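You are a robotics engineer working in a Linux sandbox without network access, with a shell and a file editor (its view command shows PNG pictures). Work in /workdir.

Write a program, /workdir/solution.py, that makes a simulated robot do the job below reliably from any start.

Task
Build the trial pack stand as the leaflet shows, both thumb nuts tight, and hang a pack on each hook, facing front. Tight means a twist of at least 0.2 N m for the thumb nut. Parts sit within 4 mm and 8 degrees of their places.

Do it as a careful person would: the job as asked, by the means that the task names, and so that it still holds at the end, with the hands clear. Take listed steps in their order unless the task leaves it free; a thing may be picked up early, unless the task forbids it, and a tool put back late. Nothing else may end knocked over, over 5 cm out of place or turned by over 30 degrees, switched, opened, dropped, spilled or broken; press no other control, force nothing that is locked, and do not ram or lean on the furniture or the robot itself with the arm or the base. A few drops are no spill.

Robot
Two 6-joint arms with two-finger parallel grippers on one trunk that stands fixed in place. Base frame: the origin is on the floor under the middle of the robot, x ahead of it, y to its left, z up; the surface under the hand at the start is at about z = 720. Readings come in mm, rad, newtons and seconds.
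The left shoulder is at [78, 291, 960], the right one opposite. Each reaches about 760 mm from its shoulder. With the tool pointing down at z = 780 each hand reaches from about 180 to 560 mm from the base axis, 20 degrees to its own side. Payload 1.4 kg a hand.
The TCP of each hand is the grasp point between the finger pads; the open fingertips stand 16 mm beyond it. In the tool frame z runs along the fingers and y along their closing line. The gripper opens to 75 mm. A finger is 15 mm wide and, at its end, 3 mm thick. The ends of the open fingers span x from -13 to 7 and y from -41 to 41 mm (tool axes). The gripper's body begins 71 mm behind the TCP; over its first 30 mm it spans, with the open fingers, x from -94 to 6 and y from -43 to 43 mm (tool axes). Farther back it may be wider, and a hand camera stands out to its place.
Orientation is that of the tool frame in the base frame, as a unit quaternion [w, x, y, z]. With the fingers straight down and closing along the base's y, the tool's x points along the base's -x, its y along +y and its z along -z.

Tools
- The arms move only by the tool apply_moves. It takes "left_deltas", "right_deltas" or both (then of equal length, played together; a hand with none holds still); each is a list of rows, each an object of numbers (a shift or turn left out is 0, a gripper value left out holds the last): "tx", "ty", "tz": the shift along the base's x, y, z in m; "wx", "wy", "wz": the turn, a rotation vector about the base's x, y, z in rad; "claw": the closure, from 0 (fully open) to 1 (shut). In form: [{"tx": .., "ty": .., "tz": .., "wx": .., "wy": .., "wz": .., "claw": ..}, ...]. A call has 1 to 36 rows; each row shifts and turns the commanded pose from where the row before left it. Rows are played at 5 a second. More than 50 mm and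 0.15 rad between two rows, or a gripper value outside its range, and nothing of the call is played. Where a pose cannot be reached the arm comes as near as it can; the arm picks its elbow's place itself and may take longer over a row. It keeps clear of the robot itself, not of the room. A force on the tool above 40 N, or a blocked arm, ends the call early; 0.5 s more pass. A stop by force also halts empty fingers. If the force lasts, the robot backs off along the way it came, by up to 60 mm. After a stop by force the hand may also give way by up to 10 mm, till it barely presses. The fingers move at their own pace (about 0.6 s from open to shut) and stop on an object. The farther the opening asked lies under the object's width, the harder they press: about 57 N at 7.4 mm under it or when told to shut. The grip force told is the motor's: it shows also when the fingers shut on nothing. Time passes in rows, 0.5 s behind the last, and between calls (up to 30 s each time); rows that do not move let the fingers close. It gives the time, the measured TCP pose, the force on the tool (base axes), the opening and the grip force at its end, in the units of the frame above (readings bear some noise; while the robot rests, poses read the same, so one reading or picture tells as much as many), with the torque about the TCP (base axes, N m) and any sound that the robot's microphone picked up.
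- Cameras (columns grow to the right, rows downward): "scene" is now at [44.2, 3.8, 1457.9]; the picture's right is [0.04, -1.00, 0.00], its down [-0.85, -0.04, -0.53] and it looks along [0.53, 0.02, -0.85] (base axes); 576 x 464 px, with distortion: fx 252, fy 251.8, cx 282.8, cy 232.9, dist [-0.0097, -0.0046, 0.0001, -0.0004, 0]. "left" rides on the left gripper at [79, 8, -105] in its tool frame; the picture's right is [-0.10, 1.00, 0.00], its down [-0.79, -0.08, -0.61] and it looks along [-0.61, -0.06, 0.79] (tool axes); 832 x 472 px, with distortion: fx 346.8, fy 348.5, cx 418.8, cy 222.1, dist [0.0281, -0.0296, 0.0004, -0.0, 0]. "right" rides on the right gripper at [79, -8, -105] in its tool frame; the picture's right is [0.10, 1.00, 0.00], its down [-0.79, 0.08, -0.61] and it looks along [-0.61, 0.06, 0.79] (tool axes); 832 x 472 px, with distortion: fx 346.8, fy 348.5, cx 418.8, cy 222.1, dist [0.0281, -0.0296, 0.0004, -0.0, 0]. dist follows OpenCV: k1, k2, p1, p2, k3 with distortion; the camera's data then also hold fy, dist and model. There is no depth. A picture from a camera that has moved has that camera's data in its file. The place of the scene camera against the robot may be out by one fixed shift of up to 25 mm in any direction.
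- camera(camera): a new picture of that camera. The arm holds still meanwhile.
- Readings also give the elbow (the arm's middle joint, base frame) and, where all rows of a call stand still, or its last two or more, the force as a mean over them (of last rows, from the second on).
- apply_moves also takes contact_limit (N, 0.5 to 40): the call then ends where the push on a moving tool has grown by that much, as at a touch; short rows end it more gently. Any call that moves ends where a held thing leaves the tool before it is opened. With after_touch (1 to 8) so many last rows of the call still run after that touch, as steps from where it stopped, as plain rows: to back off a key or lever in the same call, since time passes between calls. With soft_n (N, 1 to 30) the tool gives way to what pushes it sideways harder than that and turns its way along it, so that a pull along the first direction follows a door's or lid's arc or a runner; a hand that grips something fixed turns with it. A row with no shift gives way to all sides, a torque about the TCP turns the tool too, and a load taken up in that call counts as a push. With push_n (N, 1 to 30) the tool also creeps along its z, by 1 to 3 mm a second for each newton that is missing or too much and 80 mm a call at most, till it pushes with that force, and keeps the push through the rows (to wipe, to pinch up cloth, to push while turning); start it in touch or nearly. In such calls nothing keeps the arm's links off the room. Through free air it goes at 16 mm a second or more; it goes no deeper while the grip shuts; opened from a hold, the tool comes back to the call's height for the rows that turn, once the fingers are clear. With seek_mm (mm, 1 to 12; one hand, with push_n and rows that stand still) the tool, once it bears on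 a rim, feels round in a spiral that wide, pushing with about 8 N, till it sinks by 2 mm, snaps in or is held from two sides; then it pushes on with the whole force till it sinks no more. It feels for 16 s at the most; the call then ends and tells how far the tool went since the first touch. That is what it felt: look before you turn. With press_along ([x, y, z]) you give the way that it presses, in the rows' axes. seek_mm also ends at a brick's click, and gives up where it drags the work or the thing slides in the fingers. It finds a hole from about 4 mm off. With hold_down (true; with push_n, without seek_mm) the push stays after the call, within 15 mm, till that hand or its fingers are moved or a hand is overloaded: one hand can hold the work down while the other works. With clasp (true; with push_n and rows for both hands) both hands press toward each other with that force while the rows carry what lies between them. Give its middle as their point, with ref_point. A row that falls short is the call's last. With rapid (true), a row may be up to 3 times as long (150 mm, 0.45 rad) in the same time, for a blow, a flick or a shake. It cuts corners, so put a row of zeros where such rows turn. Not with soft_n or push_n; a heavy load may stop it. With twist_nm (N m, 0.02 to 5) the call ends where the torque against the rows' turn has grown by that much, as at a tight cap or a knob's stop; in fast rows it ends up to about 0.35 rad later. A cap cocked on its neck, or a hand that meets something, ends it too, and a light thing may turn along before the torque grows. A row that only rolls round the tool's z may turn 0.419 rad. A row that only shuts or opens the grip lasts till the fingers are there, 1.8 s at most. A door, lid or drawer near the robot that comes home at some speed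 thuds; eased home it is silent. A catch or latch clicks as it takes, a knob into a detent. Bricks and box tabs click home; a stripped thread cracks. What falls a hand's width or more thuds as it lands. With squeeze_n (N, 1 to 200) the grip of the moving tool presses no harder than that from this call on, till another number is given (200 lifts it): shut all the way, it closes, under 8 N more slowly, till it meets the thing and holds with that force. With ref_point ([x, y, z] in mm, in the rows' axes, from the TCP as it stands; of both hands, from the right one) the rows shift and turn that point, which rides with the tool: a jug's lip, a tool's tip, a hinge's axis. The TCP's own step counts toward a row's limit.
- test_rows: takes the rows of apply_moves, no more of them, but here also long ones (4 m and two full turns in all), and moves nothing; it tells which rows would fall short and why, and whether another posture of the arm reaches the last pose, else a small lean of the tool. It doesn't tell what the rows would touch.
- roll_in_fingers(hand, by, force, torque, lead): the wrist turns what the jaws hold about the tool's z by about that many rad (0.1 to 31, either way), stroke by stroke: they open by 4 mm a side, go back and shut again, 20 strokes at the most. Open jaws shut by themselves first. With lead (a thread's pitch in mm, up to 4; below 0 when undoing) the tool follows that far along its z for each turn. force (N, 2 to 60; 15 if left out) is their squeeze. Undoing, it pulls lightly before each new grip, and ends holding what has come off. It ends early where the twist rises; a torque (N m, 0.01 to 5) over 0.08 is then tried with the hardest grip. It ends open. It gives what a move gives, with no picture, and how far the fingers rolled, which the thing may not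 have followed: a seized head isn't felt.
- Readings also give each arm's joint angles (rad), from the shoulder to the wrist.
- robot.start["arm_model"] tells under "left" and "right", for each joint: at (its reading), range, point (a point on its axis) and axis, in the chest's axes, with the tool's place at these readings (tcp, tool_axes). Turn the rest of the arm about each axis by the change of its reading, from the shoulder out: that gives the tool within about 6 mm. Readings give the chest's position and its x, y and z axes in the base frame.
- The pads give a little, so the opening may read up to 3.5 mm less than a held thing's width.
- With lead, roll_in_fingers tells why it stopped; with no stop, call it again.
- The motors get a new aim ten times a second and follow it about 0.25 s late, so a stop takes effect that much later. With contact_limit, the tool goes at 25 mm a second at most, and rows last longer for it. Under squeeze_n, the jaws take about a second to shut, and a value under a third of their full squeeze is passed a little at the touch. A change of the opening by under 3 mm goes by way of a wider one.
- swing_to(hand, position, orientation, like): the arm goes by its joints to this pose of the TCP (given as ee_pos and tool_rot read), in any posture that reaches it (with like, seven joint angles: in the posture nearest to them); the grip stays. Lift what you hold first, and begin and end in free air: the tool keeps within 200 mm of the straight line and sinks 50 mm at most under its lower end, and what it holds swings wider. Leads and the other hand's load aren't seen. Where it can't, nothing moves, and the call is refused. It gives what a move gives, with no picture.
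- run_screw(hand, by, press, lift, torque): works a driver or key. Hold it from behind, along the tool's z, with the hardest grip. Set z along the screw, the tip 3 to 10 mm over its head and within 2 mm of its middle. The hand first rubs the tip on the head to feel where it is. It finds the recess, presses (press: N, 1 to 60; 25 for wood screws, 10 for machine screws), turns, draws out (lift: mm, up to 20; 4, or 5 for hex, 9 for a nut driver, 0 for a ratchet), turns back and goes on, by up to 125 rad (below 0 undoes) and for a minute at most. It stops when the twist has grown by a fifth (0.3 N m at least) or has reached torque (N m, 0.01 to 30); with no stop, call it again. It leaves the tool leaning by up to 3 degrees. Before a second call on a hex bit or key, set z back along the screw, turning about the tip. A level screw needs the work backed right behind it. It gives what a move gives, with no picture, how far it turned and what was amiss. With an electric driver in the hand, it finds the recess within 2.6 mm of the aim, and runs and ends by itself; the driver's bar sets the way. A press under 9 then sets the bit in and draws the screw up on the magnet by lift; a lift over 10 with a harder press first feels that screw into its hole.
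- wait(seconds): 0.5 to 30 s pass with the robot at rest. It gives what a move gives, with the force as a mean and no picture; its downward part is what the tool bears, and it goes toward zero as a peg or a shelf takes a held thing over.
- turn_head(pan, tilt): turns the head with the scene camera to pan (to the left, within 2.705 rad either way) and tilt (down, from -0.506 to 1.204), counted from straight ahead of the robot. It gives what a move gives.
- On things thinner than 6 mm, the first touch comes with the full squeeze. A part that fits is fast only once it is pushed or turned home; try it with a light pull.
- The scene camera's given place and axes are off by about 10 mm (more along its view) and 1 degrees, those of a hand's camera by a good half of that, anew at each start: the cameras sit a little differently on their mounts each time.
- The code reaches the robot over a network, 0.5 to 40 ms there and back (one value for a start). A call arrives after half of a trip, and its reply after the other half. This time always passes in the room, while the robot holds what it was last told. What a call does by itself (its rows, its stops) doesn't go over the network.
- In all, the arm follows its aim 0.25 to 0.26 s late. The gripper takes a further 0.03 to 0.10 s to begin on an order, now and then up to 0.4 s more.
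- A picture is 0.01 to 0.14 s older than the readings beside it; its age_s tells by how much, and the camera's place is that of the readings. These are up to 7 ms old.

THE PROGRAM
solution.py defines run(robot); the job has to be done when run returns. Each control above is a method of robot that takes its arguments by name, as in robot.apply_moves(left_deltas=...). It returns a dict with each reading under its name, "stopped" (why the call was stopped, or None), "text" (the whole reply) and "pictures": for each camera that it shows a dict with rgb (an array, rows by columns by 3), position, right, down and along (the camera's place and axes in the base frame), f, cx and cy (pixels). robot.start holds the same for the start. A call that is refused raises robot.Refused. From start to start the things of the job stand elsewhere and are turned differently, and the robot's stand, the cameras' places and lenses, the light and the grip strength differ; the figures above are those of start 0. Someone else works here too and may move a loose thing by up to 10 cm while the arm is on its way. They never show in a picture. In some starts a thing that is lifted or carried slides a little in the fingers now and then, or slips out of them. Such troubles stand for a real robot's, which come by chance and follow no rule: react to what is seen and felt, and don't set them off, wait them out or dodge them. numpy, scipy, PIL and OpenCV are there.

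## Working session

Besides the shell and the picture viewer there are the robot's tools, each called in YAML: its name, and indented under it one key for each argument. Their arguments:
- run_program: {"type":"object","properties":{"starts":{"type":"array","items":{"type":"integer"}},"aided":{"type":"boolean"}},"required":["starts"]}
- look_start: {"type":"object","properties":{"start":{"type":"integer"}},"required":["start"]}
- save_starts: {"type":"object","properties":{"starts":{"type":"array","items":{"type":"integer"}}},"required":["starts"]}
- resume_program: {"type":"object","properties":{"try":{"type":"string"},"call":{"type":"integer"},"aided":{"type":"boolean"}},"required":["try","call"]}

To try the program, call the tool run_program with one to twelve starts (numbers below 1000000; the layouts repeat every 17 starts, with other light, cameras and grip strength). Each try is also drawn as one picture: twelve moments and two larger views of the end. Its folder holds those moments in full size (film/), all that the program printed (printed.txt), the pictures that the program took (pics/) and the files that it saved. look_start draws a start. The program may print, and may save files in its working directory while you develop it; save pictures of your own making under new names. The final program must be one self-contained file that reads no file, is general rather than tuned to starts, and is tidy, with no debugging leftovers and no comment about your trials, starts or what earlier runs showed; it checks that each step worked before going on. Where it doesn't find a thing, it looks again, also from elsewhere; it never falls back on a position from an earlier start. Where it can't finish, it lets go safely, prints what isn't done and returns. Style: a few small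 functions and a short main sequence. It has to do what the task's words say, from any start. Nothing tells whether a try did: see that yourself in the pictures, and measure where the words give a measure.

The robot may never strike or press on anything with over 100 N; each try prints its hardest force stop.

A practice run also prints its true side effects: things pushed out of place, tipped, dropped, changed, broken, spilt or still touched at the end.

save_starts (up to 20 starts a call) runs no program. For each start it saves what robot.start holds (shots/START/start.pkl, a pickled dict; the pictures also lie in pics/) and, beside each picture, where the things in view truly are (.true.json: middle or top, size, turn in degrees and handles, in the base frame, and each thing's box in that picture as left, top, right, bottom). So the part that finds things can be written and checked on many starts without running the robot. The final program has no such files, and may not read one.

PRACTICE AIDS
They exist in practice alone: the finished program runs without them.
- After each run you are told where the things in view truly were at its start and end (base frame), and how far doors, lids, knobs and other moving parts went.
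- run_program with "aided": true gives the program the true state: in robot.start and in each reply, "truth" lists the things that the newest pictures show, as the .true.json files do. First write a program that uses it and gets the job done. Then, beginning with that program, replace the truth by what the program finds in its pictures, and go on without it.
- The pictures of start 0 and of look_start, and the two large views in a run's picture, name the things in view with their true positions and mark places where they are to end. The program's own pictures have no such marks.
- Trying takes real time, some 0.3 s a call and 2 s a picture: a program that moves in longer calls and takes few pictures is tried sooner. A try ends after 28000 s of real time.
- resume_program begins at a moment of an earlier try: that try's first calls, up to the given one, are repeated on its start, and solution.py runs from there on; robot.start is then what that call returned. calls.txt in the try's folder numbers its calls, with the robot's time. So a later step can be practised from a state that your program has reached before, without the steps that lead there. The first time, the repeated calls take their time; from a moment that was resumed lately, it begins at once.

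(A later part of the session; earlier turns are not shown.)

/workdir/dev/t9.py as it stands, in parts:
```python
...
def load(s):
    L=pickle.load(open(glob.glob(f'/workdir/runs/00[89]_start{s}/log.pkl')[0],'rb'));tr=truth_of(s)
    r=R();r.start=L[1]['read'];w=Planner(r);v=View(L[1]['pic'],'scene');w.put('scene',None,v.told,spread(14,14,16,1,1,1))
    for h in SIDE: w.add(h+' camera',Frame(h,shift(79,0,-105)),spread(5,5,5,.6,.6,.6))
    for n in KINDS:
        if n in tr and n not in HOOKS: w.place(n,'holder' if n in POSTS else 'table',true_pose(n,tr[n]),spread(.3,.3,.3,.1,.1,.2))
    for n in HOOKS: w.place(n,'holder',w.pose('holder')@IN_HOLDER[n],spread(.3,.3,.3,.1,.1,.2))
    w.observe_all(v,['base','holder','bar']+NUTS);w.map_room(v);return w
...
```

```bash
cd /workdir; ls runs | tail -8; ls runs/035_start2 | head -30; ls start0 start0/pics; tail -30 runs/035_start2/log.txt | cut -c1-260; cat dev/dbg.py
```

```text
028_start2
029_start2
030_start2
031_start2
032_start2
033_start2
034_start2
035_start2
calls.txt
ck_0361.pkl
film
film.png
log.txt
ov_0341.jpg
ov_0346.jpg
ov_0351.jpg
ov_0356.jpg
ov_0361.jpg
ov_0366.jpg
ov_0371.jpg
ov_0376.jpg
ov_0381.jpg
ov_0384.jpg
pics
printed.txt
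solution.py
start0:
pics

start0/pics:
000_left.json
000_left.png
000_right.json
000_right.png
000_scene.json
000_scene.png
   TRUE first nut [460.0, 157.0, 886.0] 167.0 0 err [-2.  -0.1 -0.9] 58.6
   TRUE bar [468.0, 35.0, 869.0] -87.0 0 err [-1.3  0.4  0.7] -86.0
   TRUE base [438.0, 34.0, 739.0] -87.0 0 err [-2.4 -1.1 -0.3] -86.5
Z 149.23 miss [-0.8 -1.7  0. ] 599.8
    #382 apply l n2 [0. 0. 0. 0. 0. 0.]  [462.7, 153.6, 905.4] F [5.3, -1.0, 0.8] w 25.4 56.8 
    #383 apply l n29 [  -2.3   -4.2   -1.5   12.2  -10.2 -230.9] {'twist_nm': 0.3} [461.7, 149.0, 902.0] F [-5.1, 1.8, -0.4] w 25.4 57.4 stopped in row 17 (left hand): the torque grew by the amount asked; the commanded pose is now the measured one
      {"left joints allow a turn about the tool's z of": [1.92, -2.269], 'stopped in row 17 (left hand)': 'the torque grew by the amount asked; the commanded pose is now the measured one'}
T [0.06, 0.01, -0.04] 9.153609835816644
 joints allow a turn about the tool's z of: [1.92, -2.269]
chest position: [-0.1, -0.1, 959.9]
chest axes: [[1.0, 0.0, 0.0], [0.0, 1.0, 0.0], [0.0, 0.0, 1.0]]
head pan, tilt: [0.002, 1.049]
stopped in row 17 (left hand): the torque grew by the amount asked; the commanded pose is now the measured one
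   #384 left camera basb:81 blup:75 barb:67 holh:83 orap:84 rigp:76 lefp:61 firn:75 firh:78
   TRUE first nut [460.0, 157.0, 888.0] 42.0 0 err [-1.9 -0.2 -2.6] 58.1
   TRUE bar [470.0, 35.0, 871.0] -86.0 0 err [-2.6 -0.  -0.6] -85.8
   TRUE base [438.0, 34.0, 739.0] -87.0 0 err [-2.4 -1.1 -0.3] -86.5
  base         on table      [435.6  32.9 738.7] -86.5 tilt 0.3 True
  holder       on table      [ 558.9 -177.9  741.1] -74.5 tilt 0.2 True
  bar          on base       [467.4  35.  870.4] -85.8 tilt 1.8 True
  first nut    on left post  [458.1 156.8 885.4] 58.1 tilt 0.4 True
  second nut   on table      [ 342.9 -194.8  727.9] 110.8 tilt 0.0 True
  orange pack  on table      [612.3 374.1 766.4] -99.9 tilt 0.2 True
  green pack   on table      [509.  470.  766.9] 17.9 tilt 0.1 True
  blue pack    on table      [539.5 329.8 766.4] -112.6 tilt 0.2 True
  left post    on base       [458.1 156.9 805.8] -87.9 tilt 0.4 True
  right post   on base       [475.  -86.5 805.9] -86.7 tilt 1.2 True
  first hook   on holder     [ 512.7 -136.7  753.9] -74.5 tilt 0.7 True
  second hook  on holder     [ 526.4 -186.8  754.1] -74.6 tilt 0.7 True
  third hook   on holder     [ 540.7 -237.1  753.9] -74.6 tilt 0.7 True
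import pickle,time,json,glob,sys,os
np.set_printoptions(precision=1,suppress=True,linewidth=200)
TN={'stand base':['base'],'parts holder':['holder'],'crossbar':['bar'],'thumb nut':NUTS,'stand post':POSTS,'display hook':HOOKS,'vitamin d pack':PACKS[:1],'probiotic pack':PACKS[1:2],'melatonin pack':PACKS[2:]}
def truth_of(s):
    th={}
    for c in['scene','left','right']:
        for t in json.load(open(f'/workdir/shots/{s%17}/pics/000_{c}.true.json'))['things']: th[(t['name'],tuple(t['centre']))]=t
    out={}
    for k,t in sorted(th.items(),key=lambda e:-e[0][1][1]):
        for n in TN.get(t['name'],[]):
            if n not in out: out[n]=t;break
    if 'holder' not in out:
        T=true_pose('left post',out['left post'])@inv(IN_HOLDER['left post']);out['holder']=dict(centre=list(apply(T,HOLDER.shape.middle)),yaw=out['left post']['yaw'],tilt=0)
    return out
def true_pose(n,t): return shift(*t['centre'])@rz(t['yaw'])@shift(*-KINDS[n].shape.middle-[0,0,1.5*(n=='base')])
def yaw_of(T): return np.degrees(np.arctan2(T[1,0],T[0,0]))
def overlay(w,view,names=None,scale=1,scores=None,gamma=.8,upright=True):
    im=(255*np.clip(view.image/235,0,1)**gamma).astype(np.uint8)
    if scale!=1: im=cv2.resize(im,None,fx=scale,fy=scale,interpolation=cv2.INTER_CUBIC)
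    for n in (w.parts if names is None else names):
        sh=fingers_shape(round(w.openings[n],1)) if n in SIDE else KINDS[n].shape;C=inv(w.pose(view.camera))@w.pose(n)
        i=view.visible(sh,C,[] if n in SIDE else w.screens(view,[n]))[0];sc=(scores or {}).get(n,1)
        for p in (view.project(apply(C,sh.points[i]))+.5)*scale-.5: cv2.circle(im,(int(p[0]*16),int(p[1]*16)),10,(0,255,0) if sc and sc>=SEEN else (255,0,255),-1,cv2.LINE_AA,4)
    return np.ascontiguousarray(im[::-1,::-1]) if view.size[0]==832 and upright else im
def sheet(ims,cols,name='/tmp/a.png',labels=None):
    h=max(i.shape[0] for i in ims);w=max(i.shape[1] for i in ims);W=np.zeros((h*((len(ims)+cols-1)//cols),w*cols,3),np.uint8)
    for k,i in enumerate(ims):
        W[k//cols*h:k//cols*h+i.shape[0],k%cols*w:k%cols*w+i.shape[1]]=i
        cv2.putText(W,str(labels[k] if labels else k),(k%cols*w+3,k//cols*h+14),0,.5,(255,255,0),1)
    cv2.imwrite(name,W[...,::-1])
```

```bash
cd /workdir; cat runs/035_start2/printed.txt; python3 -c "
import json
d=json.load(open('shots/0/pics/000_scene.true.json'))
print(d.keys())
for t in d['things']: print({k:v for k,v in t.items() if k!='box'})
"; ls /workdir /tmp/*.png | head -60
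```

```text
calls 384 time 134
dict_keys(['time_s', 'things'])
{'name': 'stand base', 'centre': [556.0, -2.0, 739.0], 'size': [280.0, 120.0, 38.0], 'yaw': -173.0, 'tilt': 0, 'foot_top_z': [720.0, 758.0]}
{'name': 'stand post', 'centre': [608.0, -176.0, 809.0], 'size': [14.0, 14.0, 158.0], 'yaw': -99.0, 'tilt': 0, 'foot_top_z': [730.0, 888.0]}
{'name': 'stand post', 'centre': [596.0, -255.0, 809.0], 'size': [14.0, 14.0, 158.0], 'yaw': -99.0, 'tilt': 0, 'foot_top_z': [730.0, 888.0]}
{'name': 'crossbar', 'centre': [380.0, 14.0, 731.0], 'size': [262.0, 18.0, 23.0], 'yaw': -91.0, 'tilt': 0, 'foot_top_z': [720.0, 743.0]}
{'name': 'display hook', 'centre': [517.0, -150.0, 755.0], 'size': [20.0, 70.0, 25.0], 'yaw': -99.0, 'tilt': 1, 'foot_top_z': [742.0, 768.0]}
{'name': 'vitamin d pack', 'centre': [457.0, 259.0, 767.0], 'size': [48.0, 20.0, 94.0], 'yaw': -58.0, 'tilt': 0, 'foot_top_z': [720.0, 814.0]}
{'name': 'display hook', 'centre': [509.0, -201.0, 755.0], 'size': [20.0, 70.0, 25.0], 'yaw': -99.0, 'tilt': 1, 'foot_top_z': [742.0, 768.0]}
{'name': 'probiotic pack', 'centre': [316.0, 219.0, 767.0], 'size': [48.0, 20.0, 94.0], 'yaw': -108.0, 'tilt': 0, 'foot_top_z': [720.0, 814.0]}
{'name': 'display hook', 'centre': [501.0, -253.0, 755.0], 'size': [20.0, 70.0, 25.0], 'yaw': -99.0, 'tilt': 1, 'foot_top_z': [742.0, 768.0]}
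{'name': 'melatonin pack', 'centre': [492.0, 124.0, 767.0], 'size': [48.0, 20.0, 94.0], 'yaw': -78.0, 'tilt': 0, 'foot_top_z': [720.0, 814.0]}
{'name': 'thumb nut', 'centre': [334.0, 67.0, 728.0], 'size': [27.0, 27.0, 16.0], 'yaw': 5.0, 'tilt': 0, 'foot_top_z': [720.0, 736.0]}
{'name': 'thumb nut', 'centre': [358.0, -200.0, 728.0], 'size': [27.0, 27.0, 16.0], 'yaw': 95.0, 'tilt': 0, 'foot_top_z': [720.0, 736.0]}
{'name': 'parts holder', 'centre': [542.0, -206.0, 742.0], 'size': [150.0, 170.0, 45.0], 'yaw': -99.0, 'tilt': 0, 'foot_top_z': [720.0, 765.0]}
{'name': 'biotin bottle', 'centre': [355.0, -440.0, 758.0], 'size': [42.0, 42.0, 76.0], 'yaw': -105.0, 'tilt': 0, 'foot_top_z': [720.0, 796.0]}
{'name': 'ginkgo bottle', 'centre': [455.0, -440.0, 761.0], 'size': [45.0, 45.0, 82.0], 'yaw': -90.0, 'tilt': 0, 'foot_top_z': [720.0, 802.0]}
{'name': 'magnesium bottle', 'centre': [325.0, -525.0, 764.0], 'size': [48.0, 48.0, 88.0], 'yaw': -80.0, 'tilt': 0, 'foot_top_z': [720.0, 808.0]}
/tmp/a.png
/tmp/all.png
/tmp/b.png

/workdir:
__pycache__
dev
pics
runs
shots
solution.py
start0
```

View /workdir/start0/pics/000_scene.png

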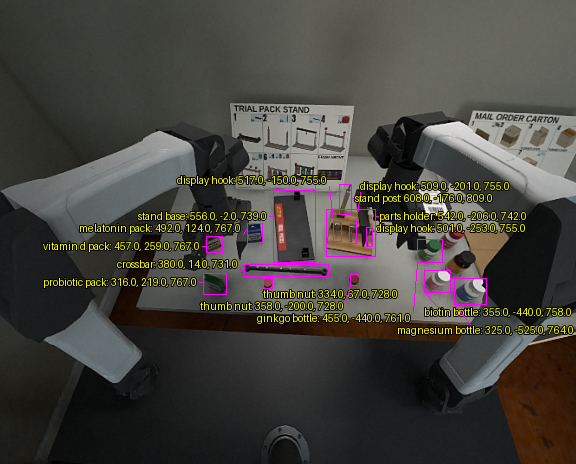

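```bash
cd /workdir; cat > /tmp/l.py <<'E'
import cv2,numpy as np,json
ims=[]
for s in range(17):
    im=cv2.imread(f'shots/{s}/pics/000_scene.png')
    c=im[90:205,205:385].astype(np.float32);c=np.clip(c*230/np.percentile(c,95),0,255).astype(np.uint8)
    c=cv2.resize(c,None,fx=1.7,fy=1.7,interpolation=cv2.INTER_CUBIC);cv2.putText(c,str(s),(3,14),0,.5,(0,255,255),1);ims.append(c)
ims+= [ims[0]*0]*3
cv2.imwrite('/tmp/a.png',np.vstack([np.hstack(ims[i:i+5]) for i in range(0,20,5)]))
E
python3 /tmp/l.py; ls runs/00[2-9]* -d; ls pics | head
```

```text
runs/002_start1
runs/003_start1
runs/004_start1
runs/004_start8
runs/005_start13
runs/006_start1
runs/007_start1
runs/008_start0
runs/008_start1
runs/008_start2
runs/008_start3
runs/008_start4
runs/008_start5
runs/008_start6
runs/008_start7
runs/008_start8
runs/009_start10
runs/009_start11
runs/009_start12
runs/009_start13
runs/009_start14
runs/009_start15
runs/009_start16
runs/009_start9
```

View /tmp/a.png

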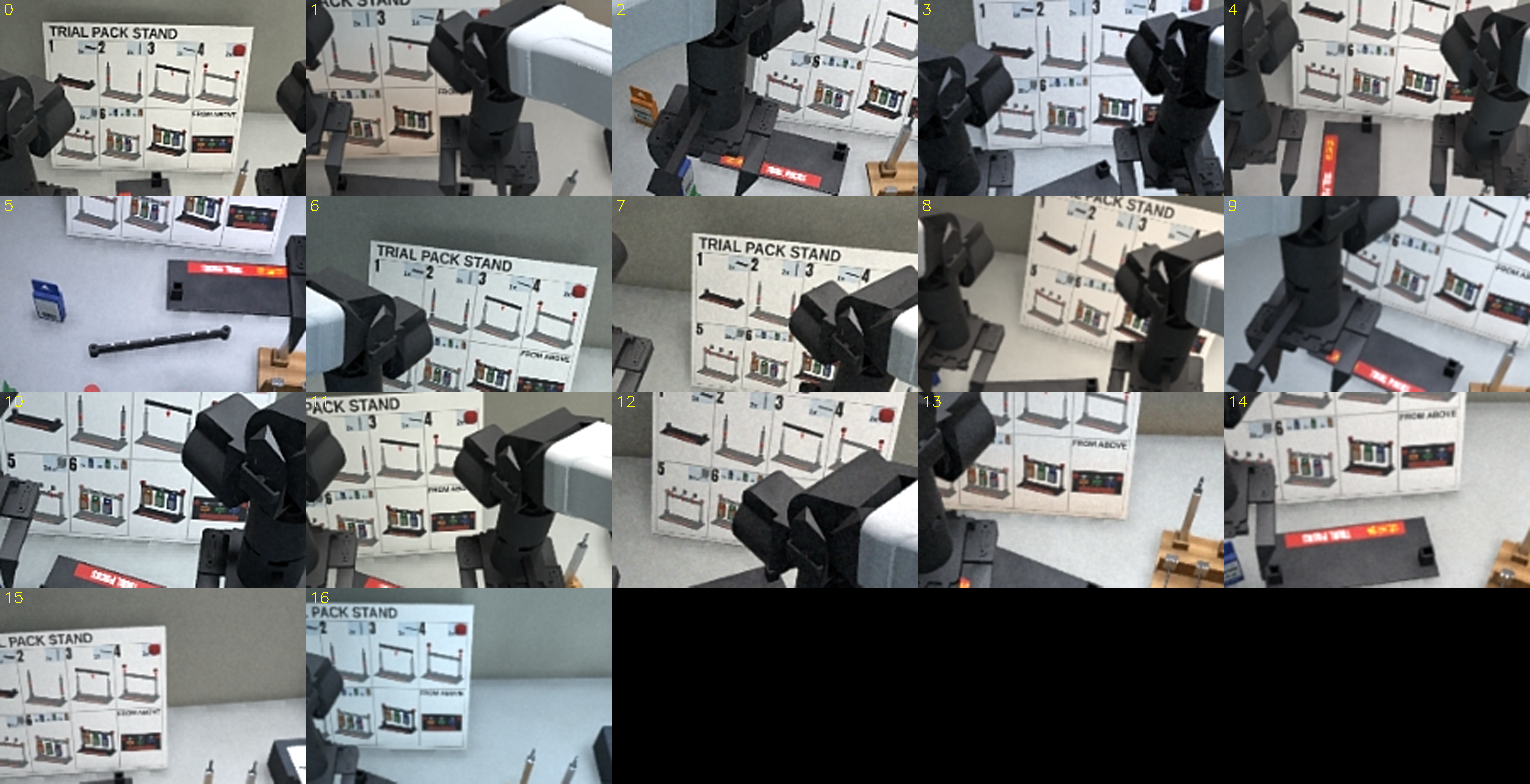

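```bash
cd /workdir; grep -h -i "fall short\|would" runs/03[2-5]*/log.txt | cut -c1-600 | head -5; ./dev/lg 032 . 200 | tail -42
```

```text
-1 left hand would fall short: row 1, 2, 3, 4, 5, 6, 7, 8, 9, 10 (row 1: the arm would meet the other arm; short by 0.0 mm and 0.07 rad; no clear posture reaches the last pose from here; it does with the tool turned by [0.087, -0.244, 0.017] rad about the base axes)
-2 left hand would fall short: row 1, 2, 3, 4, 5, 6, 7, 8, 9, 10 (row 1: the arm would meet the other arm; short by 0.0 mm and 0.175 rad; no clear posture reaches the last pose from here; it does with the tool turned by [0.087, -0.524, 0.017] rad about the base axes)
-3 left hand would fall short: row 1, 2, 3, 4, 5, 6, 7, 8, 9, 10 (row 1: the arm would meet the other arm; short by 0.0 mm and 0.279 rad; no clear posture reaches the last pose from here; it does with the tool turned by [-0.017, -0.262, 0.0] rad about the base axes)
stopped: the wrist has no room to roll
 #338 right barb:68 blup:76 rigp:77 lefp:85 firn:92
 TRUE first nut [460.0, 155.0, 892.0] 64.0 1 err [-1.4 -0.6 0.7] -86.4
 TRUE bar [467.0, 33.0, 870.0] -86.0 0 err [ 0.6 1.2 -0.5] -86.0
 TRUE left post [460.0, 156.0, 807.0] 4.0 1 err [-1.2 -0.2 0.3] -86.9
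 ROLLED [ 0.9 -0.7 -1.6] [ 0.1 -0.7 0.5] sd 4.70 ERR [ 0.4 -0.2 0.4]
 #339 roll_ l n0 [0. 0. 0. 0. 0. 0.] {'by': 6.3, 'force': 20, 'torque': 0.3, 'lead': 1.0} [460.7, 150.7, 906.4] F [2.0, 1.5, 16.1] w 25.7 23.4 the wrist has no room to roll
 {'left_mean force': [2.52, 1.1, 16.08], 'right_mean force': [-0.65, -2.04, 0.38], 'fingers rolled': 0.0, 'strokes': 0}
clock: 458.0
left_ee_pos: [460.7, 150.7, 906.4]
left_tool_rot: [-0.001, -0.631, 0.775, -0.041]
left_ft_force: [2.0, 1.5, 16.1]
left_mean force: [2.52, 1.1, 16.08]
left_wrist_torque: [0.2, 0.23, -0.01]
left_width: 25.7
left_grasp_force: 23.4
left_joint angles: [0.234, 0.555, 0.0, 1.419, 1.103, 1.52, 1.6]
left_elbow: [214.9, 262.9, 1184.0]
right_ee_pos: [350.9, 161.0, 941.9]
right_tool_rot: [0.515, -0.003, 0.857, -0.006]
right_ft_force: [0.0, -2.2, -0.3]
right_mean force: [-0.65, -2.04, 0.38]
right_wrist_torque: [0.04, 0.03, -0.01]
right_width: 74.5
right_grasp_force: 0.0
right_joint angles: [1.229, 0.759, 0.0, 1.169, 0.661, 2.557, 0.92]
right_elbow: [128.0, -109.9, 1150.9]
chest position: [-0.3, -0.1, 959.9]
chest axes: [[1.0, 0.0, 0.0002], [0.0, 1.0, 0.0001], [-0.0002, -0.0001, 1.0]]
head pan, tilt: [0.002, 1.049]
fingers rolled: 0.0
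strokes: 0
stopped: the wrist has no room to roll
 #340 right barb:72 blup:78 rigp:79 lefp:82 firn:92
 TRUE first nut [460.0, 155.0, 892.0] 64.0 1 err [-1.5 0. 0.6] -86.5
 TRUE bar [467.0, 33.0, 870.0] -86.0 0 err [ 0.7 1.1 -0.6] -85.9
 TRUE left post [460.0, 156.0, 807.0] 4.0 1 err [-1.2 0.5 0.2] -87.1
 ROLLED [ 1.1 -0.8 -1.6] [0.6 0.1 0.6] sd 3.94 ERR [ 0.4 -0.4 0.4]
 bar on base [467.7 34.1 869.4] -85.9 tilt 0.8 True
 first nut on left [458.5 155. 892.6] -86.5 tilt 0.4 True
 left post on base [458.8 156.5 807.2] -87.1 tilt 0.4 True
 right post on base [473.6 -87.9 806.4] -87.2 tilt 0.6 True
```

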